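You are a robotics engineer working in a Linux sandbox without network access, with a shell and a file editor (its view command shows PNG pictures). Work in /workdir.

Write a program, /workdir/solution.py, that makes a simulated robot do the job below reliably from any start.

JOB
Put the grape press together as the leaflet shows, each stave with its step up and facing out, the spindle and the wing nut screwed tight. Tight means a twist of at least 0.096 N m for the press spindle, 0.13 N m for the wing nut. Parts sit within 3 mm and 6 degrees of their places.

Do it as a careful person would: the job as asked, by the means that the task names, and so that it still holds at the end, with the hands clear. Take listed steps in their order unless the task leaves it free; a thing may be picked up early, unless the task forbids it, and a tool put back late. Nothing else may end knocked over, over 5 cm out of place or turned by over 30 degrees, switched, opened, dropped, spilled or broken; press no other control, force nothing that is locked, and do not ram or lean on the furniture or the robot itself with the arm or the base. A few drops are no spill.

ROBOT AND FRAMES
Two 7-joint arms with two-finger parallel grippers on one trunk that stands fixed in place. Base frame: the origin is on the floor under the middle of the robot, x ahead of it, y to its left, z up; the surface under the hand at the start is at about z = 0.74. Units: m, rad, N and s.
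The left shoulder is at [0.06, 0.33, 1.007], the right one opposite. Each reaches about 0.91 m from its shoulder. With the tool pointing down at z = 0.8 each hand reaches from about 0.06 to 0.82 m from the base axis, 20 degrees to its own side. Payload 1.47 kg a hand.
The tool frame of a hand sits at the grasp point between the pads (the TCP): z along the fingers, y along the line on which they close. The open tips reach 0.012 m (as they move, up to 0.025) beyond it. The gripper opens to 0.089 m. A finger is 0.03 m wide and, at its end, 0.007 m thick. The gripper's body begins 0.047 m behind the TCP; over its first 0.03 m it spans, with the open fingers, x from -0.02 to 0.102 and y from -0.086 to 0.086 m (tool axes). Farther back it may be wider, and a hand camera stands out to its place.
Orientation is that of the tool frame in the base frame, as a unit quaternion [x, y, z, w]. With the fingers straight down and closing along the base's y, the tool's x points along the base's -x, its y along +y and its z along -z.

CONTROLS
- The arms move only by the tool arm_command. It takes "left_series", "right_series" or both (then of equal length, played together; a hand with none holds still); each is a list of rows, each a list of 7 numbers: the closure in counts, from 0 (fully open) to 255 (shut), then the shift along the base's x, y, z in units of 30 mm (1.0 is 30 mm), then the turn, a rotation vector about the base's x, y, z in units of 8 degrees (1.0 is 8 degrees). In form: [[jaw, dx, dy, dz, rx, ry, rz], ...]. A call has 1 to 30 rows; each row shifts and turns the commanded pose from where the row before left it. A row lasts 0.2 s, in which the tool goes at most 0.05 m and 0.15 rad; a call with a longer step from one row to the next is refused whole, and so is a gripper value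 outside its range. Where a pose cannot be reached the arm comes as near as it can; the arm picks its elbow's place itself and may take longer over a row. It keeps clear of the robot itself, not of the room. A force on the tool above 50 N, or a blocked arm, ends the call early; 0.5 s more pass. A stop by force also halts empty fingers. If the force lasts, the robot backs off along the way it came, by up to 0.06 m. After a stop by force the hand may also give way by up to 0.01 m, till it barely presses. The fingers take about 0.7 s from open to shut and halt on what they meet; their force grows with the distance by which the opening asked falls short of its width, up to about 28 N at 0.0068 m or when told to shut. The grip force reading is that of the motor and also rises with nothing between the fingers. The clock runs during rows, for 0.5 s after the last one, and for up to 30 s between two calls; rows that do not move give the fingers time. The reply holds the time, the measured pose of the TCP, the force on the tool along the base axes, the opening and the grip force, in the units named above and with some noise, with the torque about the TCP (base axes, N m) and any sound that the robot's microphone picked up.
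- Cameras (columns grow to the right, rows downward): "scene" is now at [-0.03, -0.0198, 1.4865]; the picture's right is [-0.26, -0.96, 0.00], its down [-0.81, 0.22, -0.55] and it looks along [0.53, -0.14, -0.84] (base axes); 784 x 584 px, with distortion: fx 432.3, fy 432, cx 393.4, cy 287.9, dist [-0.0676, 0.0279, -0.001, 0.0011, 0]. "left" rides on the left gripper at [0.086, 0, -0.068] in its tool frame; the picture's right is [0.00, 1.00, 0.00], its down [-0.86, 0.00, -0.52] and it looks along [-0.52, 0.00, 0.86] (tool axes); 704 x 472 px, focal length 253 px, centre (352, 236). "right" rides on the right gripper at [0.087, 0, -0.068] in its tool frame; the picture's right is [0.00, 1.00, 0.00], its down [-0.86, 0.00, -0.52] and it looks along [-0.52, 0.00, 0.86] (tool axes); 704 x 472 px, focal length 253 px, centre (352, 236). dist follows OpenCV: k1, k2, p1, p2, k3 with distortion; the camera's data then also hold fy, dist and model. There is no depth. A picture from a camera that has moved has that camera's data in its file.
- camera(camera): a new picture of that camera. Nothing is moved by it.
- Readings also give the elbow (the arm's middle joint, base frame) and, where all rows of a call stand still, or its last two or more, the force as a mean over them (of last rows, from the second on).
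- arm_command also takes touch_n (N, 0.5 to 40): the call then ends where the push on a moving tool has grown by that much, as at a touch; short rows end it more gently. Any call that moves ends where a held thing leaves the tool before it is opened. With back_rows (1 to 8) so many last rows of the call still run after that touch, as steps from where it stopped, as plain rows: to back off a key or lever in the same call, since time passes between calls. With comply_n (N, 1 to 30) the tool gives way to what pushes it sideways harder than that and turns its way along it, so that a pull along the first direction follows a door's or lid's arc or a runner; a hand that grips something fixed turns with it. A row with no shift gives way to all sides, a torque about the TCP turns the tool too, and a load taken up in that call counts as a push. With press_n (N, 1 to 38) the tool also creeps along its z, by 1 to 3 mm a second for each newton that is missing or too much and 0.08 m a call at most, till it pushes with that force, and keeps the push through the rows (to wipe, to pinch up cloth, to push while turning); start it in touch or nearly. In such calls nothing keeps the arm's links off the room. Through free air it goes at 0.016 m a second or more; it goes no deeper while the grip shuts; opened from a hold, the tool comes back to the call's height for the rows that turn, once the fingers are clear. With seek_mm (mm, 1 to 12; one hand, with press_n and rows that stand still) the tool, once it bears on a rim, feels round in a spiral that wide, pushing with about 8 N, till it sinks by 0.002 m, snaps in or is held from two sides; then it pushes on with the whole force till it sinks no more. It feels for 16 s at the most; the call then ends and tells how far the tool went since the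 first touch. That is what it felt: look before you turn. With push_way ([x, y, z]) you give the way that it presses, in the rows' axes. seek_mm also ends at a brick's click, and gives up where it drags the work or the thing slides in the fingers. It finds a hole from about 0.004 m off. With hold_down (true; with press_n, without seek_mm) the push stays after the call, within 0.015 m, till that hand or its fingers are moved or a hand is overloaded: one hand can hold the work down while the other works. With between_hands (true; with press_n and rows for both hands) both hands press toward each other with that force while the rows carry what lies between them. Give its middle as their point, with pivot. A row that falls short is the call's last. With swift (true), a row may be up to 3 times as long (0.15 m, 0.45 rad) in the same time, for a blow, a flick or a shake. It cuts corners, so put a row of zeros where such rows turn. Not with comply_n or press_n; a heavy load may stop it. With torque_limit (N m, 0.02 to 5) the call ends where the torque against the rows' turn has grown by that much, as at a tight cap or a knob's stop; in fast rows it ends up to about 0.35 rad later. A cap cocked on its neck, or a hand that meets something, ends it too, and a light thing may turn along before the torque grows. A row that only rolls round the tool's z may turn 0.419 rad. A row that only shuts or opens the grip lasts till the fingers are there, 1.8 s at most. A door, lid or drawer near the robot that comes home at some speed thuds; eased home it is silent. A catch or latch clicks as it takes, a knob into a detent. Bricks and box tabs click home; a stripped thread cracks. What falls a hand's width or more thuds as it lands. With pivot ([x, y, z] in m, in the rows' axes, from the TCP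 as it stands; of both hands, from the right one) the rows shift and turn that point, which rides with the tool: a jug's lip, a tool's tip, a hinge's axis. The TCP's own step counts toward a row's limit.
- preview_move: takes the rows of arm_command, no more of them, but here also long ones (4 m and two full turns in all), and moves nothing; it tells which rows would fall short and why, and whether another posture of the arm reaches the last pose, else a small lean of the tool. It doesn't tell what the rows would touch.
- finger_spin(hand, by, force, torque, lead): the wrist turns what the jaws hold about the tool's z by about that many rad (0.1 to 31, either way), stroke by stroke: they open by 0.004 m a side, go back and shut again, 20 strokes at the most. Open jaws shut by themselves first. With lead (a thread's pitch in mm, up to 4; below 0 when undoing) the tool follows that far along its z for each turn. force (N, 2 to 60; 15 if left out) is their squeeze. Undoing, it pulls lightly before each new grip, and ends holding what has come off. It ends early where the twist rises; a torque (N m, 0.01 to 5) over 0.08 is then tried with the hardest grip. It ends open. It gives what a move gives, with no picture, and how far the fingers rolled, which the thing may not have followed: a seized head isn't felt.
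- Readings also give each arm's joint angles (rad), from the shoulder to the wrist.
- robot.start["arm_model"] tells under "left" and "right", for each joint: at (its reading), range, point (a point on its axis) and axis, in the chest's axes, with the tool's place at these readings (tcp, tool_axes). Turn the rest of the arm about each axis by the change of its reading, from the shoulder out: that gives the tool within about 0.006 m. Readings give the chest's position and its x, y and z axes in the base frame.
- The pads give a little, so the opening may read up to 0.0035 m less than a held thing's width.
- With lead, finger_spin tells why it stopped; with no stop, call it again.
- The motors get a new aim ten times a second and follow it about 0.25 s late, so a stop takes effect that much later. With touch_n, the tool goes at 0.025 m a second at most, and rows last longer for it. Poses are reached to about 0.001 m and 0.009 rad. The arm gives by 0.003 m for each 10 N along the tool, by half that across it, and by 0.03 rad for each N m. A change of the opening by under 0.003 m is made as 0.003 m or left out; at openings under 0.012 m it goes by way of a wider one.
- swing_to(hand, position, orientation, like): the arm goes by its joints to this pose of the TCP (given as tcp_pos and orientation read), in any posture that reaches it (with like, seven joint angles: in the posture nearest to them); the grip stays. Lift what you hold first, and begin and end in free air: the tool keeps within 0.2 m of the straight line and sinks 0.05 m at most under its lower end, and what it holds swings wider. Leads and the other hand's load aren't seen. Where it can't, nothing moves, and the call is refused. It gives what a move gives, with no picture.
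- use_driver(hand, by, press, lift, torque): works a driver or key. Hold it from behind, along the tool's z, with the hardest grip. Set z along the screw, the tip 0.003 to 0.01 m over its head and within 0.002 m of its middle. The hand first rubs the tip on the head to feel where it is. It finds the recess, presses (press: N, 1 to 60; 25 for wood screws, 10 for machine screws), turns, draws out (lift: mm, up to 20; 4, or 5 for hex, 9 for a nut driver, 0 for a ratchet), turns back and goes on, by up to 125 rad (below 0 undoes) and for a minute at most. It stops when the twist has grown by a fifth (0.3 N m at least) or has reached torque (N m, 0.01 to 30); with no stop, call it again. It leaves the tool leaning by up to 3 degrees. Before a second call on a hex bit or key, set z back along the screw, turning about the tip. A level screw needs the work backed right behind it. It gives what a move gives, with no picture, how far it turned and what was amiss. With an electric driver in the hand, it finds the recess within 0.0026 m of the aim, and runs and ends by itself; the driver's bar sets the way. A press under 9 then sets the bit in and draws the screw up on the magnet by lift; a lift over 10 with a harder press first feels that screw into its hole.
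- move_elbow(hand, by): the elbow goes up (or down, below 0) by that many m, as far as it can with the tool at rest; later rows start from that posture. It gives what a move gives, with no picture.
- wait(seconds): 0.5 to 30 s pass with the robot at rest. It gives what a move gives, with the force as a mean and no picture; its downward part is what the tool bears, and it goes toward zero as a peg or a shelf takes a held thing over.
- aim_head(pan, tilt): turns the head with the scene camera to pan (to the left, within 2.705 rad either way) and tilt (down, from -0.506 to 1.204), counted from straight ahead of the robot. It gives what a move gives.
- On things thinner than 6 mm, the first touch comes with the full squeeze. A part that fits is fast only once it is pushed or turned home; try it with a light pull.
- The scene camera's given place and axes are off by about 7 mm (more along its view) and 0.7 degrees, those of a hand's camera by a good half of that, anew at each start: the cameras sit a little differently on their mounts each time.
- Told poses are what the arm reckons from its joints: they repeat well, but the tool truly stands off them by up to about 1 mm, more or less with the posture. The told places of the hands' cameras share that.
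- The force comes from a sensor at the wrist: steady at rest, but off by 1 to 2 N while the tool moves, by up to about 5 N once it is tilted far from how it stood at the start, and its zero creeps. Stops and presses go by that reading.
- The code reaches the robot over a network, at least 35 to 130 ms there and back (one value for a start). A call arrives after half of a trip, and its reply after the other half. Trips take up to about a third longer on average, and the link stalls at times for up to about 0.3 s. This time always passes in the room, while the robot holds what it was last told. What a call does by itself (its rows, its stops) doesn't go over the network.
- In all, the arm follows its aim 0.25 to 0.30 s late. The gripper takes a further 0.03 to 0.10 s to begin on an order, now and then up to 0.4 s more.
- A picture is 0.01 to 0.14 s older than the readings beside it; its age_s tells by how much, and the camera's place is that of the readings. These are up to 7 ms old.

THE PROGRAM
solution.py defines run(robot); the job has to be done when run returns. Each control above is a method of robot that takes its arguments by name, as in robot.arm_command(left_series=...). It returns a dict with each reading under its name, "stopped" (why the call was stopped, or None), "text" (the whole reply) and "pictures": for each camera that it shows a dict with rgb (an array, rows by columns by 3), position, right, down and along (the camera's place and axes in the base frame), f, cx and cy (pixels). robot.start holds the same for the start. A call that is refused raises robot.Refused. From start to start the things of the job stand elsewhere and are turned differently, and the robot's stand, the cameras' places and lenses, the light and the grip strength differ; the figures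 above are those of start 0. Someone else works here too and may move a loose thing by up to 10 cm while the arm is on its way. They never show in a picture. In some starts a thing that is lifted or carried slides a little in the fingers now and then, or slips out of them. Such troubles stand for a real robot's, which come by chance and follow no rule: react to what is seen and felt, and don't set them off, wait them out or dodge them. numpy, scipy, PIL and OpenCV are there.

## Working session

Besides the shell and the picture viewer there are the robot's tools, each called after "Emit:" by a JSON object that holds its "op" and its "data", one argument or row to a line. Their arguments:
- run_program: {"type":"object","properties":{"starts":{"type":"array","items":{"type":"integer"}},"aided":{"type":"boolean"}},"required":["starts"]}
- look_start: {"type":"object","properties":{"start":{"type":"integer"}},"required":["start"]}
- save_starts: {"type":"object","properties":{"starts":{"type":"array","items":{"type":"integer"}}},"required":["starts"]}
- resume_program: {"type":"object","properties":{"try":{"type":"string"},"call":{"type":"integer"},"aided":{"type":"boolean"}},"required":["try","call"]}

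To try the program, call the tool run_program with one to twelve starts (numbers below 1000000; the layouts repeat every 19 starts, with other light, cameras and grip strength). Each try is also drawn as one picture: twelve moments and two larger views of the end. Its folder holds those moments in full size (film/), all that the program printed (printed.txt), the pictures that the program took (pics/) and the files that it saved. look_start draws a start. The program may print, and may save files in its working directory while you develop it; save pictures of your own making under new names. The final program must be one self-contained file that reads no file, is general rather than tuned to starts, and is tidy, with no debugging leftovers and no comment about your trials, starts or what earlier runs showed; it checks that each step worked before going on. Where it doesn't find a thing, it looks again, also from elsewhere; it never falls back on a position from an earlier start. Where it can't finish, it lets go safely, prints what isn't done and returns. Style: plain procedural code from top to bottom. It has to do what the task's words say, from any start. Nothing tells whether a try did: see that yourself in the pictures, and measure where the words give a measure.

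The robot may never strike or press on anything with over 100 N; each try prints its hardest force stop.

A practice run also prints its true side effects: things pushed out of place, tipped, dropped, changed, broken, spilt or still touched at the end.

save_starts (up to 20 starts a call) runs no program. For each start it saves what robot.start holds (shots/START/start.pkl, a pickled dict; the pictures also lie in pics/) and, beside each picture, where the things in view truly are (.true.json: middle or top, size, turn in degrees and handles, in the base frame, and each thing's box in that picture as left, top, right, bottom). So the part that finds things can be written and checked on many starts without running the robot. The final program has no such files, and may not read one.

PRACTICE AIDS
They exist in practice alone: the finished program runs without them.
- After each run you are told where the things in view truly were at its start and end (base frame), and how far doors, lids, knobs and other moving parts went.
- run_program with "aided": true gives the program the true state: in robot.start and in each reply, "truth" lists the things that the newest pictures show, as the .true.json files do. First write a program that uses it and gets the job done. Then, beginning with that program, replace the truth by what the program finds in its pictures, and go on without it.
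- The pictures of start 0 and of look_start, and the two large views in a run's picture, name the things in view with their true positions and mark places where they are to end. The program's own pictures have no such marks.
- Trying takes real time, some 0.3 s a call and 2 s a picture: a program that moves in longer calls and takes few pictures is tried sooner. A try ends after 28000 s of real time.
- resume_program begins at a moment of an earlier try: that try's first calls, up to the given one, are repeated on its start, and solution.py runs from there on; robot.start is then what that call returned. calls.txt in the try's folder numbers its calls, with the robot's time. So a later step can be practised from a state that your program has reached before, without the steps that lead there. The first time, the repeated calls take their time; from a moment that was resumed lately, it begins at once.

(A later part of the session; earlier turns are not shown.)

Emit:
{"op": "run_program", "data": {
  "starts": [120,121,122,123,124,125,126,127,128,129,130,131]
}}

```text
start 120: the program ran to its end; ended at 1339 s after 694 calls; force stops 0; side effects: none; picture: runs/027_start120/film.png
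truly, at the start (base frame, m): press base middle [0.549, -0.04, 0.774], turned -90.0 degrees; drain disc middle [0.387, -0.46, 0.748], turned -117.0 degrees; pocket hoop middle [0.592, -0.313, 0.751], turned -90.0 degrees; oak stave middle [0.584, 0.38, 0.798], turned -89.0 degrees; oak stave middle [0.584, 0.33, 0.798], turned -89.0 degrees; oak stave middle [0.585, 0.28, 0.798], turned -89.0 degrees; oak stave middle [0.586, 0.23, 0.798], turned -89.0 degrees; oak stave middle [0.586, 0.18, 0.798], turned -89.0 degrees; oak stave middle [0.587, 0.13, 0.798], turned -89.0 degrees; oak stave middle [0.644, 0.38, 0.798], turned -89.0 degrees; oak stave middle [0.644, 0.33, 0.798], turned -89.0 degrees; oak stave middle [0.645, 0.28, 0.798], turned -89.0 degrees; oak stave middle [0.646, 0.23, 0.798], turned -89.0 degrees; oak stave middle [0.646, 0.18, 0.798], turned -89.0 degrees; oak stave middle [0.647, 0.13, 0.798], turned -89.0 degrees; top hoop middle [0.447, 0.2, 0.75], turned -90.0 degrees
truly, at the end (base frame, m): press base middle [0.549, -0.04, 0.774], turned -90.0 degrees; pocket hoop middle [0.561, -0.039, 0.791], turned -90.0 degrees; oak stave middle [0.598, 0.026, 0.832], turned 150.0 degrees; oak stave middle [0.625, -0.002, 0.832], turned 120.0 degrees; oak stave middle [0.635, -0.039, 0.832], turned 90.0 degrees; oak stave middle [0.599, -0.103, 0.832], turned 30.0 degrees; oak stave middle [0.562, -0.113, 0.832], turned 0.0 degrees; oak stave middle [0.626, -0.076, 0.832], turned 60.0 degrees; oak stave middle [0.524, 0.025, 0.832], turned -150.0 degrees; oak stave middle [0.497, -0.002, 0.832], turned -120.0 degrees; oak stave middle [0.488, -0.039, 0.832], turned -90.0 degrees; oak stave middle [0.525, -0.103, 0.832], turned -30.0 degrees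; oak stave middle [0.561, 0.035, 0.832], turned 180.0 degrees; oak stave middle [0.498, -0.076, 0.832], turned -60.0 degrees; top hoop middle [0.562, -0.039, 0.877], turned -121.0 degrees; pressing plate middle [0.561, -0.04, 0.824], turned -28.0 degrees
TROUBLE c564 the block isn't between the fingers
END calls 694 cpu 56

start 121: the program ran to its end; ended at 1299 s after 710 calls; force stops 0; side effects: none; picture: runs/027_start121/film.png
truly, at the start (base frame, m): press base middle [0.549, -0.09, 0.774], turned -90.0 degrees; drain disc middle [0.41, -0.57, 0.748], turned 0.0 degrees; pocket hoop middle [0.595, -0.324, 0.751], turned -90.0 degrees; oak stave middle [0.685, 0.35, 0.798], turned -100.0 degrees; oak stave middle [0.676, 0.3, 0.798], turned -100.0 degrees; oak stave middle [0.667, 0.251, 0.798], turned -100.0 degrees; oak stave middle [0.658, 0.202, 0.798], turned -100.0 degrees; oak stave middle [0.649, 0.153, 0.798], turned -100.0 degrees; oak stave middle [0.64, 0.104, 0.798], turned -100.0 degrees; oak stave middle [0.744, 0.339, 0.798], turned -100.0 degrees; oak stave middle [0.735, 0.29, 0.798], turned -100.0 degrees; oak stave middle [0.726, 0.24, 0.798], turned -100.0 degrees; oak stave middle [0.717, 0.191, 0.798], turned -100.0 degrees; oak stave middle [0.708, 0.142, 0.798], turned -100.0 degrees; oak stave middle [0.699, 0.093, 0.798], turned -100.0 degrees; top hoop middle [0.509, 0.133, 0.75], turned 174.0 degrees
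truly, at the end (base frame, m): press base middle [0.549, -0.09, 0.774], turned -90.0 degrees; pocket hoop middle [0.562, -0.091, 0.791], turned -90.0 degrees; oak stave middle [0.525, -0.154, 0.832], turned -30.0 degrees; oak stave middle [0.626, -0.054, 0.832], turned 120.0 degrees; oak stave middle [0.636, -0.091, 0.832], turned 90.0 degrees; oak stave middle [0.626, -0.128, 0.832], turned 60.0 degrees; oak stave middle [0.598, -0.155, 0.832], turned 30.0 degrees; oak stave middle [0.561, -0.164, 0.832], turned 0.0 degrees; oak stave middle [0.525, -0.027, 0.832], turned -150.0 degrees; oak stave middle [0.498, -0.054, 0.832], turned -120.0 degrees; oak stave middle [0.488, -0.09, 0.832], turned -90.0 degrees; oak stave middle [0.498, -0.127, 0.832], turned -60.0 degrees; oak stave middle [0.562, -0.017, 0.832], turned 180.0 degrees; oak stave middle [0.599, -0.027, 0.832], turned 150.0 degrees; top hoop middle [0.56, -0.091, 0.877], turned 140.0 degrees; pressing plate middle [0.562, -0.09, 0.828], turned -30.0 degrees
TROUBLE c684 the left arm can't get to [0.4 0.3 1. ]
TROUBLE c686 the left arm can't get to [0.4 0.3 1. ]
TROUBLE c688 the left arm can't get to [0.4 0.3 1. ]
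TROUBLE c690 the left arm can't get to [0.4 0.3 1. ]
TROUBLE c692 the left arm can't get to [0.4 0.3 1. ]
Not done, because the left arm can't get to [0.4 0.3 1. ]: the second block, the wing nut.
END calls 694 cpu 71

start 122: the program ran to its end; ended at 1274 s after 639 calls; force stops 0; side effects: none; picture: runs/027_start122/film.png
truly, at the start (base frame, m): press base middle [0.499, -0.04, 0.774], turned -90.0 degrees; drain disc middle [0.365, -0.503, 0.748], turned -17.0 degrees; pocket hoop middle [0.533, -0.273, 0.751], turned -88.0 degrees; oak stave middle [0.626, 0.402, 0.798], turned -101.0 degrees; oak stave middle [0.617, 0.353, 0.798], turned -101.0 degrees; oak stave middle [0.607, 0.304, 0.798], turned -101.0 degrees; oak stave middle [0.598, 0.255, 0.798], turned -101.0 degrees; oak stave middle [0.589, 0.206, 0.798], turned -101.0 degrees; oak stave middle [0.58, 0.156, 0.798], turned -101.0 degrees; oak stave middle [0.685, 0.391, 0.798], turned -101.0 degrees; oak stave middle [0.676, 0.342, 0.798], turned -101.0 degrees; oak stave middle [0.666, 0.293, 0.798], turned -101.0 degrees; oak stave middle [0.657, 0.244, 0.798], turned -101.0 degrees; oak stave middle [0.648, 0.194, 0.798], turned -101.0 degrees; oak stave middle [0.639, 0.145, 0.798], turned -101.0 degrees; top hoop middle [0.348, 0.214, 0.75], turned 57.0 degrees
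truly, at the end (base frame, m): press base middle [0.499, -0.04, 0.774], turned -90.0 degrees; pocket hoop middle [0.512, -0.039, 0.791], turned -90.0 degrees; oak stave middle [0.448, -0.076, 0.832], turned -60.0 degrees; oak stave middle [0.549, 0.024, 0.832], turned 150.0 degrees; oak stave middle [0.585, -0.039, 0.832], turned 90.0 degrees; oak stave middle [0.575, -0.077, 0.832], turned 60.0 degrees; oak stave middle [0.549, -0.104, 0.832], turned 30.0 degrees; oak stave middle [0.512, -0.113, 0.832], turned 0.0 degrees; oak stave middle [0.475, 0.026, 0.832], turned -150.0 degrees; oak stave middle [0.448, -0.001, 0.832], turned -120.0 degrees; oak stave middle [0.438, -0.039, 0.832], turned -91.0 degrees; oak stave middle [0.475, -0.103, 0.832], turned -30.0 degrees; oak stave middle [0.512, 0.035, 0.832], turned 179.0 degrees; oak stave middle [0.576, -0.003, 0.832], turned 120.0 degrees; top hoop middle [0.51, -0.039, 0.877], turned -1.0 degrees; pressing plate middle [0.512, -0.039, 0.824], turned -20.0 degrees
END calls 639 cpu 73

start 123: the program ran to its end; ended at 1382 s after 748 calls; force stops 0; side effects: none; picture: runs/027_start123/film.png
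truly, at the start (base frame, m): press base middle [0.45, -0.04, 0.774], turned -90.0 degrees; drain disc middle [0.303, -0.403, 0.748], turned -97.0 degrees; pocket hoop middle [0.486, -0.3, 0.751], turned -89.0 degrees; oak stave middle [0.618, 0.386, 0.798], turned -100.0 degrees; oak stave middle [0.608, 0.336, 0.798], turned -100.0 degrees; oak stave middle [0.599, 0.287, 0.798], turned -100.0 degrees; oak stave middle [0.59, 0.238, 0.798], turned -100.0 degrees; oak stave middle [0.581, 0.189, 0.798], turned -100.0 degrees; oak stave middle [0.572, 0.14, 0.798], turned -100.0 degrees; oak stave middle [0.677, 0.375, 0.798], turned -100.0 degrees; oak stave middle [0.667, 0.326, 0.798], turned -100.0 degrees; oak stave middle [0.658, 0.276, 0.798], turned -100.0 degrees; oak stave middle [0.649, 0.227, 0.798], turned -100.0 degrees; oak stave middle [0.64, 0.178, 0.798], turned -100.0 degrees; oak stave middle [0.631, 0.129, 0.798], turned -100.0 degrees; top hoop middle [0.437, 0.186, 0.75], turned -85.0 degrees
truly, at the end (base frame, m): press base middle [0.45, -0.04, 0.774], turned -90.0 degrees; pocket hoop middle [0.462, -0.041, 0.791], turned -91.0 degrees; oak stave middle [0.398, -0.078, 0.832], turned -61.0 degrees; oak stave middle [0.527, -0.005, 0.832], turned 119.0 degrees; oak stave middle [0.536, -0.042, 0.832], turned 89.0 degrees; oak stave middle [0.526, -0.079, 0.832], turned 60.0 degrees; oak stave middle [0.498, -0.105, 0.832], turned 29.0 degrees; oak stave middle [0.462, -0.115, 0.832], turned 0.0 degrees; oak stave middle [0.426, 0.024, 0.832], turned -151.0 degrees; oak stave middle [0.399, -0.003, 0.832], turned -121.0 degrees; oak stave middle [0.389, -0.041, 0.832], turned -91.0 degrees; oak stave middle [0.425, -0.105, 0.832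], turned -31.0 degrees; oak stave middle [0.462, 0.033, 0.832], turned 179.0 degrees; oak stave middle [0.5, 0.023, 0.832], turned 150.0 degrees; top hoop middle [0.461, -0.041, 0.877], turned -133.0 degrees; pressing plate middle [0.462, -0.04, 0.824], turned 7.0 degrees
TROUBLE c548 the right arm was stopped on its way up
TROUBLE c549 the pressing plate slipped out of the fingers [311.3 -249.3 1018.5|77.1 t0.1]
TROUBLE c639 the wing nut slipped out of the fingers [250.2 98.7 963.2|-121.4 t0.3]
TROUBLE c671 the wing nut wasn't found
TROUBLE c696 the wing nut wasn't found
TROUBLE c721 the wing nut wasn't found
TROUBLE c746 the wing nut wasn't found
Not done, because the wing nut wasn't found: the wing nut.
END calls 748 cpu 122

start 124: the program ran to its end; ended at 1024 s after 566 calls; force stops 0; side effects: none; picture: runs/027_start124/film.png
truly, at the start (base frame, m): press base middle [0.549, -0.04, 0.774], turned -90.0 degrees; drain disc middle [0.392, -0.526, 0.748], turned 88.0 degrees; pocket hoop middle [0.587, -0.312, 0.751], turned 89.0 degrees; oak stave middle [0.568, 0.429, 0.798], turned -85.0 degrees; oak stave middle [0.572, 0.379, 0.798], turned -85.0 degrees; oak stave middle [0.576, 0.329, 0.798], turned -85.0 degrees; oak stave middle [0.581, 0.279, 0.798], turned -85.0 degrees; oak stave middle [0.585, 0.229, 0.798], turned -85.0 degrees; oak stave middle [0.589, 0.18, 0.798], turned -85.0 degrees; oak stave middle [0.627, 0.434, 0.798], turned -85.0 degrees; oak stave middle [0.632, 0.384, 0.798], turned -85.0 degrees; oak stave middle [0.636, 0.334, 0.798], turned -85.0 degrees; oak stave middle [0.64, 0.284, 0.798], turned -85.0 degrees; oak stave middle [0.645, 0.235, 0.798], turned -85.0 degrees; oak stave middle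 [0.649, 0.185, 0.798], turned -85.0 degrees; top hoop middle [0.428, 0.234, 0.75], turned -11.0 degrees
truly, at the end (base frame, m): press base middle [0.549, -0.04, 0.774], turned -90.0 degrees; drain disc middle [0.562, -0.039, 0.788], turned 173.0 degrees; pocket hoop middle [0.562, -0.04, 0.791], turned 90.0 degrees; oak stave middle [0.597, 0.023, 0.833], turned 150.0 degrees; oak stave middle [0.625, -0.002, 0.833], turned 120.0 degrees; oak stave middle [0.636, -0.039, 0.832], turned 90.0 degrees; oak stave middle [0.601, -0.105, 0.833], turned 30.0 degrees; oak stave middle [0.561, -0.116, 0.833], turned 0.0 degrees; oak stave middle [0.626, -0.076, 0.832], turned 60.0 degrees; oak stave middle [0.525, 0.023, 0.833], turned -150.0 degrees; oak stave middle [0.498, -0.004, 0.833], turned -120.0 degrees; oak stave middle [0.488, -0.04, 0.833], turned -90.0 degrees; oak stave middle [0.525, -0.104, 0.832], turned -30.0 degrees; oak stave middle [0.561, 0.032, 0.833], turned -180.0 degrees; oak stave middle [0.498, -0.077, 0.832], turned -60.0 degrees; top hoop middle [0.563, -0.045, 0.877], turned -55.0 degrees
TROUBLE c522 the spindle slipped out of the fingers [562.1 -40.8 1043.8|164.5 t0.6]
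TROUBLE c531 the spindle isn't between the fingers
TROUBLE c541 the spindle isn't between the fingers
TROUBLE c551 the spindle isn't between the fingers
TROUBLE c561 the spindle isn't between the fingers
Not done, because the spindle isn't between the fingers: the spindle, the pressing plate, the first block, the second block, the wing nut.
END calls 566 cpu 53

start 125: the program ran to its end; ended at 1234 s after 622 calls; force stops 0; side effects: none; picture: runs/027_start125/film.png
truly, at the start (base frame, m): press base middle [0.499, -0.04, 0.774], turned -90.0 degrees; drain disc middle [0.349, -0.401, 0.748], turned 85.0 degrees; pocket hoop middle [0.535, -0.297, 0.751], turned -93.0 degrees; oak stave middle [0.6, 0.413, 0.798], turned -103.0 degrees; oak stave middle [0.588, 0.364, 0.798], turned -103.0 degrees; oak stave middle [0.577, 0.315, 0.798], turned -103.0 degrees; oak stave middle [0.565, 0.267, 0.798], turned -103.0 degrees; oak stave middle [0.554, 0.218, 0.798], turned -103.0 degrees; oak stave middle [0.542, 0.169, 0.798], turned -103.0 degrees; oak stave middle [0.658, 0.399, 0.798], turned -103.0 degrees; oak stave middle [0.647, 0.35, 0.798], turned -103.0 degrees; oak stave middle [0.635, 0.302, 0.798], turned -103.0 degrees; oak stave middle [0.624, 0.253, 0.798], turned -103.0 degrees; oak stave middle [0.612, 0.204, 0.798], turned -103.0 degrees; oak stave middle [0.601, 0.156, 0.798], turned -103.0 degrees; top hoop middle [0.392, 0.186, 0.75], turned 3.0 degrees
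truly, at the end (base frame, m): press base middle [0.499, -0.04, 0.774], turned -90.0 degrees; pocket hoop middle [0.512, -0.039, 0.791], turned -90.0 degrees; oak stave middle [0.437, -0.04, 0.832], turned -90.0 degrees; oak stave middle [0.511, 0.035, 0.832], turned 180.0 degrees; oak stave middle [0.586, -0.038, 0.832], turned 90.0 degrees; oak stave middle [0.576, -0.076, 0.832], turned 60.0 degrees; oak stave middle [0.549, -0.103, 0.832], turned 30.0 degrees; oak stave middle [0.512, -0.113, 0.832], turned 0.0 degrees; oak stave middle [0.475, 0.025, 0.832], turned -150.0 degrees; oak stave middle [0.447, -0.002, 0.832], turned -120.0 degrees; oak stave middle [0.448, -0.076, 0.832], turned -60.0 degrees; oak stave middle [0.475, -0.103, 0.832], turned -30.0 degrees; oak stave middle [0.548, 0.026, 0.832], turned 150.0 degrees; oak stave middle [0.576, -0.001, 0.832], turned 120.0 degrees; top hoop middle [0.511, -0.038, 0.877], turned -56.0 degrees; pressing plate middle [0.511, -0.04, 0.824], turned -15.0 degrees
END calls 622 cpu 57

start 126: the program ran to its end; ended at 1204 s after 615 calls; force stops 0; side effects: none; picture: runs/027_start126/film.png
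truly, at the start (base frame, m): press base middle [0.545, -0.036, 0.774], turned -92.0 degrees; drain disc middle [0.447, -0.519, 0.748], turned 6.0 degrees; pocket hoop middle [0.583, -0.295, 0.751], turned -88.0 degrees; oak stave middle [0.626, 0.389, 0.798], turned -96.0 degrees; oak stave middle [0.621, 0.339, 0.798], turned -96.0 degrees; oak stave middle [0.615, 0.289, 0.798], turned -96.0 degrees; oak stave middle [0.61, 0.24, 0.798], turned -96.0 degrees; oak stave middle [0.605, 0.19, 0.798], turned -96.0 degrees; oak stave middle [0.599, 0.14, 0.798], turned -96.0 degrees; oak stave middle [0.686, 0.382, 0.798], turned -96.0 degrees; oak stave middle [0.68, 0.332, 0.798], turned -96.0 degrees; oak stave middle [0.675, 0.283, 0.798], turned -96.0 degrees; oak stave middle [0.67, 0.233, 0.798], turned -96.0 degrees; oak stave middle [0.664, 0.183, 0.798], turned -96.0 degrees; oak stave middle [0.659, 0.134, 0.798], turned -96.0 degrees; top hoop middle [0.46, 0.21, 0.75], turned 173.0 degrees
truly, at the end (base frame, m): press base middle [0.545, -0.036, 0.774], turned -92.0 degrees; pocket hoop middle [0.557, -0.035, 0.791], turned -92.0 degrees; oak stave middle [0.559, 0.039, 0.832], turned 179.0 degrees; oak stave middle [0.622, 0.0, 0.832], turned 119.0 degrees; oak stave middle [0.631, -0.037, 0.832], turned 88.0 degrees; oak stave middle [0.62, -0.074, 0.832], turned 58.0 degrees; oak stave middle [0.593, -0.1, 0.832], turned 29.0 degrees; oak stave middle [0.555, -0.109, 0.832], turned -1.0 degrees; oak stave middle [0.522, 0.03, 0.832], turned -152.0 degrees; oak stave middle [0.494, 0.003, 0.832], turned -122.0 degrees; oak stave middle [0.483, -0.034, 0.832], turned -92.0 degrees; oak stave middle [0.493, -0.071, 0.832], turned -62.0 degrees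; oak stave middle [0.519, -0.099, 0.832], turned -32.0 degrees; oak stave middle [0.596, 0.028, 0.832], turned 149.0 degrees; top hoop middle [0.557, -0.035, 0.877], turned 143.0 degrees; pressing plate middle [0.557, -0.035, 0.824], turned -19.0 degrees
END calls 615 cpu 56

start 127: the program ran to its end; ended at 1447 s after 734 calls; force stops 0; side effects: none; picture: runs/027_start127/film.png
truly, at the start (base frame, m): press base middle [0.499, -0.09, 0.774], turned -90.0 degrees; drain disc middle [0.371, -0.504, 0.748], turned -180.0 degrees; pocket hoop middle [0.541, -0.35, 0.751], turned -92.0 degrees; oak stave middle [0.496, 0.336, 0.798], turned -91.0 degrees; oak stave middle [0.495, 0.286, 0.798], turned -91.0 degrees; oak stave middle [0.495, 0.236, 0.798], turned -91.0 degrees; oak stave middle [0.494, 0.186, 0.798], turned -91.0 degrees; oak stave middle [0.494, 0.136, 0.798], turned -91.0 degrees; oak stave middle [0.493, 0.086, 0.798], turned -91.0 degrees; oak stave middle [0.556, 0.336, 0.798], turned -91.0 degrees; oak stave middle [0.555, 0.286, 0.798], turned -91.0 degrees; oak stave middle [0.555, 0.236, 0.798], turned -91.0 degrees; oak stave middle [0.554, 0.186, 0.798], turned -91.0 degrees; oak stave middle [0.554, 0.136, 0.798], turned -91.0 degrees; oak stave middle [0.553, 0.086, 0.798], turned -91.0 degrees; top hoop middle [0.343, 0.148, 0.75], turned 121.0 degrees
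truly, at the end (base frame, m): press base middle [0.499, -0.09, 0.774], turned -90.0 degrees; pocket hoop middle [0.511, -0.089, 0.791], turned -90.0 degrees; oak stave middle [0.548, -0.025, 0.832], turned 150.0 degrees; oak stave middle [0.576, -0.052, 0.832], turned 120.0 degrees; oak stave middle [0.585, -0.089, 0.832], turned 90.0 degrees; oak stave middle [0.575, -0.126, 0.832], turned 60.0 degrees; oak stave middle [0.548, -0.154, 0.832], turned 30.0 degrees; oak stave middle [0.511, -0.163, 0.832], turned 0.0 degrees; oak stave middle [0.474, -0.025, 0.832], turned -150.0 degrees; oak stave middle [0.447, -0.052, 0.832], turned -120.0 degrees; oak stave middle [0.437, -0.089, 0.832], turned -90.0 degrees; oak stave middle [0.511, -0.015, 0.832], turned 180.0 degrees; oak stave middle [0.448, -0.126, 0.832], turned -60.0 degrees; oak stave middle [0.475, -0.153, 0.832], turned -30.0 degrees; top hoop middle [0.511, -0.088, 0.877], turned 72.0 degrees; pressing plate middle [0.512, -0.089, 0.824], turned -17.0 degrees
TROUBLE c490 the top hoop slipped out of the fingers [266.7 128.0 955.2|-73.7 t0.4]
END calls 734 cpu 58

start 128: the program ran to its end; ended at 1373 s after 673 calls; force stops 0; side effects: none; picture: runs/027_start128/film.png
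truly, at the start (base frame, m): press base middle [0.453, -0.092, 0.774], turned -91.0 degrees; drain disc middle [0.302, -0.485, 0.748], turned -80.0 degrees; pocket hoop middle [0.495, -0.34, 0.751], turned -90.0 degrees; oak stave middle [0.519, 0.332, 0.798], turned -97.0 degrees; oak stave middle [0.513, 0.282, 0.798], turned -97.0 degrees; oak stave middle [0.507, 0.232, 0.798], turned -97.0 degrees; oak stave middle [0.501, 0.183, 0.798], turned -97.0 degrees; oak stave middle [0.495, 0.133, 0.798], turned -97.0 degrees; oak stave middle [0.489, 0.083, 0.798], turned -97.0 degrees; oak stave middle [0.578, 0.325, 0.798], turned -97.0 degrees; oak stave middle [0.572, 0.275, 0.798], turned -97.0 degrees; oak stave middle [0.567, 0.225, 0.798], turned -97.0 degrees; oak stave middle [0.561, 0.176, 0.798], turned -97.0 degrees; oak stave middle [0.555, 0.126, 0.798], turned -97.0 degrees; oak stave middle [0.549, 0.076, 0.798], turned -97.0 degrees; top hoop middle [0.322, 0.153, 0.75], turned -98.0 degrees
truly, at the end (base frame, m): press base middle [0.453, -0.092, 0.774], turned -91.0 degrees; pocket hoop middle [0.466, -0.092, 0.791], turned -92.0 degrees; oak stave middle [0.468, -0.018, 0.832], turned 179.0 degrees; oak stave middle [0.531, -0.057, 0.832], turned 118.0 degrees; oak stave middle [0.54, -0.094, 0.832], turned 88.0 degrees; oak stave middle [0.529, -0.13, 0.832], turned 58.0 degrees; oak stave middle [0.501, -0.157, 0.832], turned 28.0 degrees; oak stave middle [0.464, -0.166, 0.832], turned -1.0 degrees; oak stave middle [0.432, -0.027, 0.832], turned -152.0 degrees; oak stave middle [0.403, -0.053, 0.832], turned -122.0 degrees; oak stave middle [0.392, -0.09, 0.832], turned -92.0 degrees; oak stave middle [0.401, -0.127, 0.832], turned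 -62.0 degrees; oak stave middle [0.427, -0.155, 0.832], turned -32.0 degrees; oak stave middle [0.505, -0.029, 0.832], turned 148.0 degrees; top hoop middle [0.465, -0.092, 0.877], turned -162.0 degrees; pressing plate middle [0.466, -0.092, 0.824], turned 3.0 degrees
END calls 673 cpu 56

start 129: the program ran to its end; ended at 1419 s after 721 calls; force stops 0; side effects: none; picture: runs/027_start129/film.png
truly, at the start (base frame, m): press base middle [0.478, -0.131, 0.774], turned -91.0 degrees; drain disc middle [0.371, -0.549, 0.748], turned -106.0 degrees; pocket hoop middle [0.545, -0.39, 0.751], turned -90.0 degrees; oak stave middle [0.592, 0.312, 0.798], turned -84.0 degrees; oak stave middle [0.597, 0.262, 0.798], turned -84.0 degrees; oak stave middle [0.602, 0.212, 0.798], turned -84.0 degrees; oak stave middle [0.607, 0.162, 0.798], turned -84.0 degrees; oak stave middle [0.612, 0.113, 0.798], turned -84.0 degrees; oak stave middle [0.616, 0.063, 0.798], turned -84.0 degrees; oak stave middle [0.652, 0.317, 0.798], turned -84.0 degrees; oak stave middle [0.657, 0.268, 0.798], turned -84.0 degrees; oak stave middle [0.662, 0.218, 0.798], turned -84.0 degrees; oak stave middle [0.667, 0.168, 0.798], turned -84.0 degrees; oak stave middle [0.671, 0.118, 0.798], turned -84.0 degrees; oak stave middle [0.676, 0.069, 0.798], turned -84.0 degrees; top hoop middle [0.43, 0.1, 0.75], turned -80.0 degrees
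truly, at the end (base frame, m): press base middle [0.478, -0.131, 0.774], turned -91.0 degrees; pocket hoop middle [0.49, -0.132, 0.791], turned -91.0 degrees; oak stave middle [0.528, -0.069, 0.832], turned 149.0 degrees; oak stave middle [0.554, -0.097, 0.832], turned 119.0 degrees; oak stave middle [0.553, -0.17, 0.832], turned 59.0 degrees; oak stave middle [0.563, -0.133, 0.832], turned 89.0 degrees; oak stave middle [0.526, -0.196, 0.832], turned 29.0 degrees; oak stave middle [0.489, -0.206, 0.832], turned -1.0 degrees; oak stave middle [0.426, -0.094, 0.832], turned -121.0 degrees; oak stave middle [0.425, -0.168, 0.832], turned -61.0 degrees; oak stave middle [0.491, -0.058, 0.832], turned 179.0 degrees; oak stave middle [0.451, -0.196, 0.832], turned -31.0 degrees; oak stave middle [0.416, -0.131, 0.832], turned -91.0 degrees; oak stave middle [0.454, -0.068, 0.832], turned -151.0 degrees; top hoop middle [0.488, -0.132, 0.877], turned -126.0 degrees; pressing plate middle [0.49, -0.131, 0.824], turned 5.0 degrees
TROUBLE c578 the fingers struck something at the block
END calls 721 cpu 70

start 130: the program ran to its end; ended at 1752 s after 878 calls; force stops 0; side effects: none; picture: runs/027_start130/film.png
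truly, at the start (base frame, m): press base middle [0.599, -0.04, 0.774], turned -90.0 degrees; drain disc middle [0.556, -0.49, 0.748], turned 42.0 degrees; pocket hoop middle [0.641, -0.28, 0.751], turned -87.0 degrees; oak stave middle [0.632, 0.402, 0.798], turned -93.0 degrees; oak stave middle [0.629, 0.352, 0.798], turned -93.0 degrees; oak stave middle [0.627, 0.302, 0.798], turned -93.0 degrees; oak stave middle [0.625, 0.252, 0.798], turned -93.0 degrees; oak stave middle [0.622, 0.202, 0.798], turned -93.0 degrees; oak stave middle [0.62, 0.152, 0.798], turned -93.0 degrees; oak stave middle [0.692, 0.399, 0.798], turned -93.0 degrees; oak stave middle [0.689, 0.349, 0.798], turned -93.0 degrees; oak stave middle [0.687, 0.299, 0.798], turned -93.0 degrees; oak stave middle [0.685, 0.249, 0.798], turned -93.0 degrees; oak stave middle [0.682, 0.199, 0.798], turned -93.0 degrees; oak stave middle [0.68, 0.149, 0.798], turned -93.0 degrees; top hoop middle [0.477, 0.238, 0.75], turned -178.0 degrees
truly, at the end (base frame, m): press base middle [0.599, -0.04, 0.774], turned -90.0 degrees; pocket hoop middle [0.612, -0.039, 0.791], turned -90.0 degrees; oak stave middle [0.65, 0.025, 0.832], turned 150.0 degrees; oak stave middle [0.676, -0.002, 0.832], turned 120.0 degrees; oak stave middle [0.686, -0.04, 0.832], turned 90.0 degrees; oak stave middle [0.676, -0.077, 0.832], turned 60.0 degrees; oak stave middle [0.649, -0.104, 0.832], turned 30.0 degrees; oak stave middle [0.612, -0.114, 0.832], turned 0.0 degrees; oak stave middle [0.576, 0.025, 0.832], turned -150.0 degrees; oak stave middle [0.549, -0.002, 0.832], turned -121.0 degrees; oak stave middle [0.539, -0.039, 0.832], turned -90.0 degrees; oak stave middle [0.549, -0.076, 0.832], turned -60.0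 degrees; oak stave middle [0.576, -0.103, 0.832], turned -31.0 degrees; oak stave middle [0.613, 0.035, 0.832], turned 180.0 degrees; top hoop middle [0.612, -0.04, 0.877], turned 153.0 degrees; pressing plate middle [0.612, -0.039, 0.824], turned -53.0 degrees
TROUBLE c221 the drain disc doesn't go in
END calls 878 cpu 57

start 131: the program ran to its end; ended at 1526 s after 800 calls; force stops 0; side effects: none; picture: runs/027_start131/film.png
truly, at the start (base frame, m): press base middle [0.449, 0.01, 0.774], turned -90.0 degrees; drain disc middle [0.31, -0.423, 0.748], turned 157.0 degrees; pocket hoop middle [0.495, -0.24, 0.751], turned -90.0 degrees; oak stave middle [0.504, 0.43, 0.798], turned -87.0 degrees; oak stave middle [0.507, 0.38, 0.798], turned -87.0 degrees; oak stave middle [0.509, 0.33, 0.798], turned -87.0 degrees; oak stave middle [0.511, 0.28, 0.798], turned -87.0 degrees; oak stave middle [0.514, 0.23, 0.798], turned -87.0 degrees; oak stave middle [0.516, 0.181, 0.798], turned -87.0 degrees; oak stave middle [0.564, 0.433, 0.798], turned -87.0 degrees; oak stave middle [0.566, 0.383, 0.798], turned -87.0 degrees; oak stave middle [0.569, 0.333, 0.798], turned -87.0 degrees; oak stave middle [0.571, 0.283, 0.798], turned -87.0 degrees; oak stave middle [0.573, 0.233, 0.798], turned -87.0 degrees; oak stave middle [0.576, 0.183, 0.798], turned -87.0 degrees; top hoop middle [0.336, 0.233, 0.75], turned 97.0 degrees
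truly, at the end (base frame, m): press base middle [0.449, 0.01, 0.774], turned -90.0 degrees; pocket hoop middle [0.462, 0.011, 0.791], turned -90.0 degrees; oak stave middle [0.5, 0.075, 0.832], turned 150.0 degrees; oak stave middle [0.526, 0.047, 0.832], turned 120.0 degrees; oak stave middle [0.536, 0.011, 0.832], turned 90.0 degrees; oak stave middle [0.526, -0.026, 0.832], turned 60.0 degrees; oak stave middle [0.462, -0.064, 0.832], turned 0.0 degrees; oak stave middle [0.499, -0.054, 0.832], turned 30.0 degrees; oak stave middle [0.426, 0.074, 0.832], turned -150.0 degrees; oak stave middle [0.398, 0.049, 0.832], turned -120.0 degrees; oak stave middle [0.389, 0.011, 0.832], turned -90.0 degrees; oak stave middle [0.398, -0.026, 0.832], turned -60.0 degrees; oak stave middle [0.462, 0.084, 0.832], turned 180.0 degrees; oak stave middle [0.425, -0.053, 0.832], turned -30.0 degrees; top hoop middle [0.46, 0.011, 0.877], turned 40.0 degrees; pressing plate middle [0.462, 0.009, 0.824], turned 7.0 degrees
END calls 800 cpu 53
```

```bash
cd /workdir; awk '/STEP 17/,0' runs/027_start121/log.txt | cut -c1-200 | head -120
```

```text
STEP 17 the pressing plate  call 633 cpu 67
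 c634 1193 r sight/travel [561.7 -89.8 977.6|44.3 t0.5] F[-1.9, 1.0, 0.1] T[-0.12, -0.27, -0.02] w26.0 
 c635 1195 r travel/swing [421.3 -321.9 976.8|91.6 t0.2] F[-1.8, 0.9, 0.3] T[-0.11, -0.25, -0.01] w26.0 
 c636 1197 r sight/travel [420.8 -321.7 877.9|91.6 t0.2] F[-2.0, 0.9, 0.5] T[-0.1, -0.28, -0.02] w26.0 
 c637 1199 r sight/set_jaws [420.8 -321.7 877.9|91.6 t0.2] F[-2.0, 0.9, 0.5] T[-0.11, -0.28, -0.01] w56.0 
   FIT v638 sight/refit pressing plate [421.6 -321.6 741.1|2.6 t0.0] q0.85 moved [0.1 0.3 0.0|0.9 t0.0]
 c639 1200 r fetch/grasp [421.2 -321.9 842.6|92.5 t0.1] F[-2.1, 0.9, 0.2] T[-0.1, -0.29, -0.02] w56.0 
 c640 1203 r fetch/grasp [421.0 -322.1 812.7|92.5 t0.0] F[-2.2, 0.9, 0.5] T[-0.09, -0.32, -0.01] w56.0 
 c641 1204 r fetch/grasp [421.6 -322.2 802.6|92.5 t0.0] F[-2.1, 1.0, 0.4] T[-0.12, -0.3, -0.02] w56.0 
 c642 1206 r grasp/set_jaws [421.4 -322.3 802.6|92.5 t0.1] F[-2.5, 0.9, 0.4] T[-0.09, -0.35, -0.01] w38.0 
 c643 1208 r grasp/rise [421.0 -322.3 822.9|92.5 t0.1] F[-1.7, 0.8, -1.1] T[-0.09, -0.25, -0.02] w38.0 
 c644 1210 r bring/travel [421.1 -322.3 1019.1|92.5 t0.1] F[-1.9, 0.8, -1.1] T[-0.08, -0.28, -0.01] w38.0 
 c645 1212 r travel/swing [561.9 -92.5 1019.5|149.8 t0.1] F[-1.9, 0.7, -1.3] T[-0.07, -0.27, -0.02] w38.0 
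  HELD pressing plate [-0.4 -0.6  1.1] tilt 0.1
   FIT v647 bring/see_press press [561.6 -90.5 740.9|-0.2 t0.0] q0.76 moved [-0.1 0.1 -0.1|-0.0 t0.0]
 c648 1217 r put_on/set_in [562.3 -90.2 997.8|149.9 t0.1] F[-1.9, 0.7, -0.9] T[-0.07, -0.28, -0.01] w38.0 
 c649 1219 r put_on/set_in [562.3 -90.3 998.1|149.9 t0.1] F[-1.9, 1.0, -1.0] T[-0.11, -0.28, -0.01] w38.0 
 c650 1223 r sink/rise [562.5 -89.6 983.0|149.9 t0.1] F[-2.1, 0.9, -0.9] T[-0.1, -0.31, -0.01] w38.0 
 c651 1230 r sink/rise [562.1 -89.6 882.0|149.9 t0.1] F[-2.2, 1.1, -1.0] T[-0.12, -0.31, -0.02] w38.0 
  SET pressing plate right calls 4 off [ 0.2  0.4 -1.6]
 c652 1231 r let_go/set_jaws [562.1 -89.5 882.0|149.9 t0.1] F[-2.2, 1.1, 0.5] T[-0.13, -0.31, -0.02] w48.4 
 c653 1232 r let_go/rise [562.2 -89.6 907.5|149.9 t0.1] F[-2.1, 0.9, 0.4] T[-0.1, -0.3, -0.01] w48.4 
 c654 1234 r put_on/confirm [561.8 -89.7 957.4|149.9 t0.1] F[-2.2, 0.7, 0.2] T[-0.08, -0.31, -0.01] w48.4 
   FIT v655 confirm/see_press press [561.8 -90.7 740.7|-0.4 t0.0] q0.75 moved [0.2 -0.2 -0.3|-0.1 t0.0]
   FIT v655 stands_at/refit pressing plate [563.3 -90.0 796.9|60.5 t0.0] q0.79 moved [1.7 0.4 0.2|0.8 t0.0]
STEP 18 the first block  call 655 cpu 69
 c656 1236 r sight/travel [561.5 -89.8 977.4|149.9 t0.1] F[-2.2, 1.1, 0.3] T[-0.14, -0.32, -0.02] w48.4 
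 c657 1238 r travel/swing [300.1 -460.1 1099.8|-0.3 t0.3] F[-1.9, 0.9, 0.3] T[-0.1, -0.28, -0.02] w48.4 
 c658 1241 l travel/swing [553.7 430.6 977.0|-0.0 t32.0] F[0.7, 0.7, 1.5] T[-0.05, 0.18, -0.04] w14.0 
 c659 1243 l sight/travel [553.5 430.7 849.0|-0.2 t32.0] F[0.9, 0.5, 1.5] T[-0.02, 0.2, -0.03] w14.0 
 c660 1245 l sight/set_jaws [553.4 430.7 849.0|-0.2 t32.0] F[1.1, 0.6, 1.5] T[-0.04, 0.24, -0.04] w70.0 
   FIT v661 sight/refit block [565.8 432.1 741.0|0.0 t0.0] q0.86 moved [-0.4 0.3 0.1|-0.0 t0.0]
 c662 1247 l fetch/grasp [553.8 431.8 814.2|-0.2 t32.0] F[0.7, 0.5, 1.7] T[-0.03, 0.2, -0.03] w70.0 
 c663 1249 l fetch/grasp [553.7 432.2 784.3|-0.2 t32.0] F[1.0, 0.4, 1.5] T[-0.02, 0.23, -0.02] w70.0 
 c664 1251 l fetch/grasp [553.8 432.1 774.3|-0.2 t32.0] F[0.9, 0.6, 1.7] T[-0.05, 0.21, -0.04] w70.0 
 c665 1252 l grasp/set_jaws [553.8 432.1 774.2|-0.2 t32.0] F[1.0, 0.5, 1.8] T[-0.03, 0.25, -0.03] w52.0 
 c666 1254 l grasp/rise [554.4 432.0 794.7|-0.2 t32.0] F[1.1, 0.6, 1.3] T[-0.05, 0.25, -0.04] w52.0 
 c667 1256 l bring/travel [553.6 431.7 990.1|-0.3 t32.0] F[1.0, 0.6, 0.9] T[-0.04, 0.21, -0.04] w52.0 
 c668 1258 l travel/swing [552.8 -83.4 990.5|-45.1 t32.1] F[0.8, 0.0, 1.6] T[0.14, 0.18, -0.05] w52.0 
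  HELD block [-1.6 -1.3 -1. ] tilt 0.3
   FIT v670 bring/see_press press [562.0 -90.9 741.2|-0.2 t0.0] q0.79 moved [-0.0 -0.2 0.3|-0.1 t0.0]
 c671 1263 l put_on/set_in [553.9 -84.5 968.7|-45.3 t32.1] F[0.9, 0.1, 1.7] T[0.12, 0.19, -0.06] w52.0 
 c672 1264 l put_on/set_in [553.9 -84.4 968.7|-45.3 t32.1] F[1.1, 0.1, 1.7] T[0.13, 0.22, -0.07] w52.0 
 c673 1267 l sink/rise [554.5 -84.6 960.2|-45.3 t32.1] F[1.1, -0.2, 2.8] T[0.16, 0.24, -0.05] w52.0 ['stopped in row 14 (left hand): TOUCH']
 c674 1268 l set_in/rise [554.2 -84.6 966.2|-45.3 t32.1] F[0.9, 0.0, 1.9] T[0.15, 0.2, -0.04] w52.0 
 c675 1270 l put_on/set_in [552.3 -84.2 966.4|-45.4 t32.0] F[1.0, 0.1, 1.6] T[0.13, 0.21, -0.06] w52.0 
 c676 1273 l sink/rise [553.2 -82.9 955.7|-45.2 t31.9] F[1.5, 2.2, 0.8] T[0.24, 0.2, -0.02] w52.0 ['stopped in row 12 (left hand): TOUCH']
 c677 1279 l sink/rise [553.3 -82.8 890.2|-45.4 t32.1] F[1.2, 1.4, 2.4] T[0.18, 0.21, -0.03] w52.0 ['stopped in row 29 (left hand): TOUCH']
  SET block left calls 7 off [ 0.4 -1.1  4.2]
 c678 1280 l let_go/set_jaws [553.3 -82.8 890.1|-45.4 t32.1] F[0.9, 0.0, 2.4] T[0.15, 0.21, -0.06] w61.6 
 c679 1282 l let_go/rise [553.1 -82.6 915.3|-45.4 t32.1] F[0.9, 0.0, 2.3] T[0.14, 0.22, -0.06] w61.6 
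 c680 1283 l put_on/confirm [553.2 -82.5 965.7|-45.4 t32.1] F[1.1, 0.0, 2.1] T[0.15, 0.22, -0.06] w62.0 
   FIT v681 confirm/see_press press [562.2 -90.7 741.0|0.0 t0.0] q0.78 moved [0.2 0.2 0.1|0.2 t0.0]
   FIT v681 stands_at/refit block [562.3 -91.3 853.3|-44.9 t0.0] q0.87 moved [-0.9 -0.4 0.3|0.1 t0.0]
STEP 19 the second block  call 681 cpu 70
 c682 1285 l sight/travel [553.2 -82.9 977.4|-45.4 t32.1] F[0.8, 0.1, 2.3] T[0.14, 0.19, -0.05] w61.6 
REFUSED swing_to it found no way there; nothing moved
 c683 1287 l travel/swing [460.4 106.7 977.2|-59.0 t0.3] F[0.8, 0.2, 0.5] T[-0.01, 0.08, -0.01] w61.6 
REFUSED swing_to it found no way there; nothing moved
 c684 1288 l travel/swing [414.6 202.4 977.1|-61.6 t0.3] F[0.6, 0.5, 0.8] T[-0.05, 0.05, -0.01] w62.0 
REFUSED swing_to it found no way there; nothing moved
TROUBLE c684 the left arm can't get to [0.4 0.3 1. ]
STEP 19 the second block  call 684 cpu 70
REFUSED swing_to it found no way there; nothing moved
 c685 1289 l travel/swing [392.2 250.5 977.7|-61.5 t0.1] F[0.8, 0.6, 0.9] T[-0.07, 0.08, -0.01] w62.0 
REFUSED swing_to it found no way there; nothing moved
 c686 1290 l travel/swing [380.6 274.4 977.8|-61.0 t0.1] F[0.9, 0.5, 0.9] T[-0.03, 0.09, -0.01] w62.0 
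REFUSED swing_to it found no way there; nothing moved
TROUBLE c686 the left arm can't get to [0.4 0.3 1. ]
STEP 19 the second block  call 686 cpu 71
REFUSED swing_to it found no way there; nothing moved
 c687 1291 l travel/swing [375.0 285.5 977.8|-60.5 t0.1] F[1.0, 0.6, 1.0] T[-0.06, 0.11, -0.01] w61.6 
REFUSED swing_to it found no way there; nothing moved
 c688 1292 l travel/swing [372.1 291.6 977.2|-60.0 t0.1] F[0.5, 0.5, 0.7] T[-0.04, 0.04, -0.02] w61.6 
REFUSED swing_to it found no way there; nothing moved
TROUBLE c688 the left arm can't get to [0.4 0.3 1. ]
STEP 19 the second block  call 688 cpu 71
REFUSED swing_to it found no way there; nothing moved
 c689 1293 l travel/swing [370.7 294.2 977.6|-60.0 t0.1] F[0.8, 0.4, 0.7] T[-0.03, 0.06, -0.01] w62.0 
REFUSED swing_to it found no way there; nothing moved
 c690 1294 l travel/swing [370.1 295.7 977.6|-60.0 t0.1] F[0.8, 0.4, 0.8] T[-0.04, 0.06, -0.01] w62.0 
REFUSED swing_to it found no way there; nothing moved
TROUBLE c690 the left arm can't get to [0.4 0.3 1. ]
STEP 19 the second block  call 690 cpu 71
REFUSED swing_to it found no way there; nothing moved
 c691 1295 l travel/swing [370.1 296.7 977.5|-60.0 t0.1] F[0.7, 0.3, 0.9] T[-0.02, 0.05, -0.01] w62.0 
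REFUSED swing_to it found no way there; nothing moved
 c692 1296 l travel/swing [370.1 296.5 977.5|-60.0 t0.1] F[0.7, 0.3, 0.8] T[-0.02, 0.05, -0.01] w62.0 
REFUSED swing_to it found no way there; nothing moved
TROUBLE c692 the left arm can't get to [0.4 0.3 1. ]
Not done, because the left arm can't get to [0.4 0.3 1. ]: the second block, the wing nut.
 c693 1298 l travel/swing [300.3 359.6 1100.1|0.0 t0.1] F[0.6, 0.3, 0.9] T[-0.02, 0.04, -0.01] w61.6 
 c694 1299 r travel/swing [300.0 -460.1 1099.9|-0.1 t0.2] F[-2.0, 0.8, 0.2] T[-0.08, -0.3, -0.02] w48.4 
END calls 694 cpu 71
```

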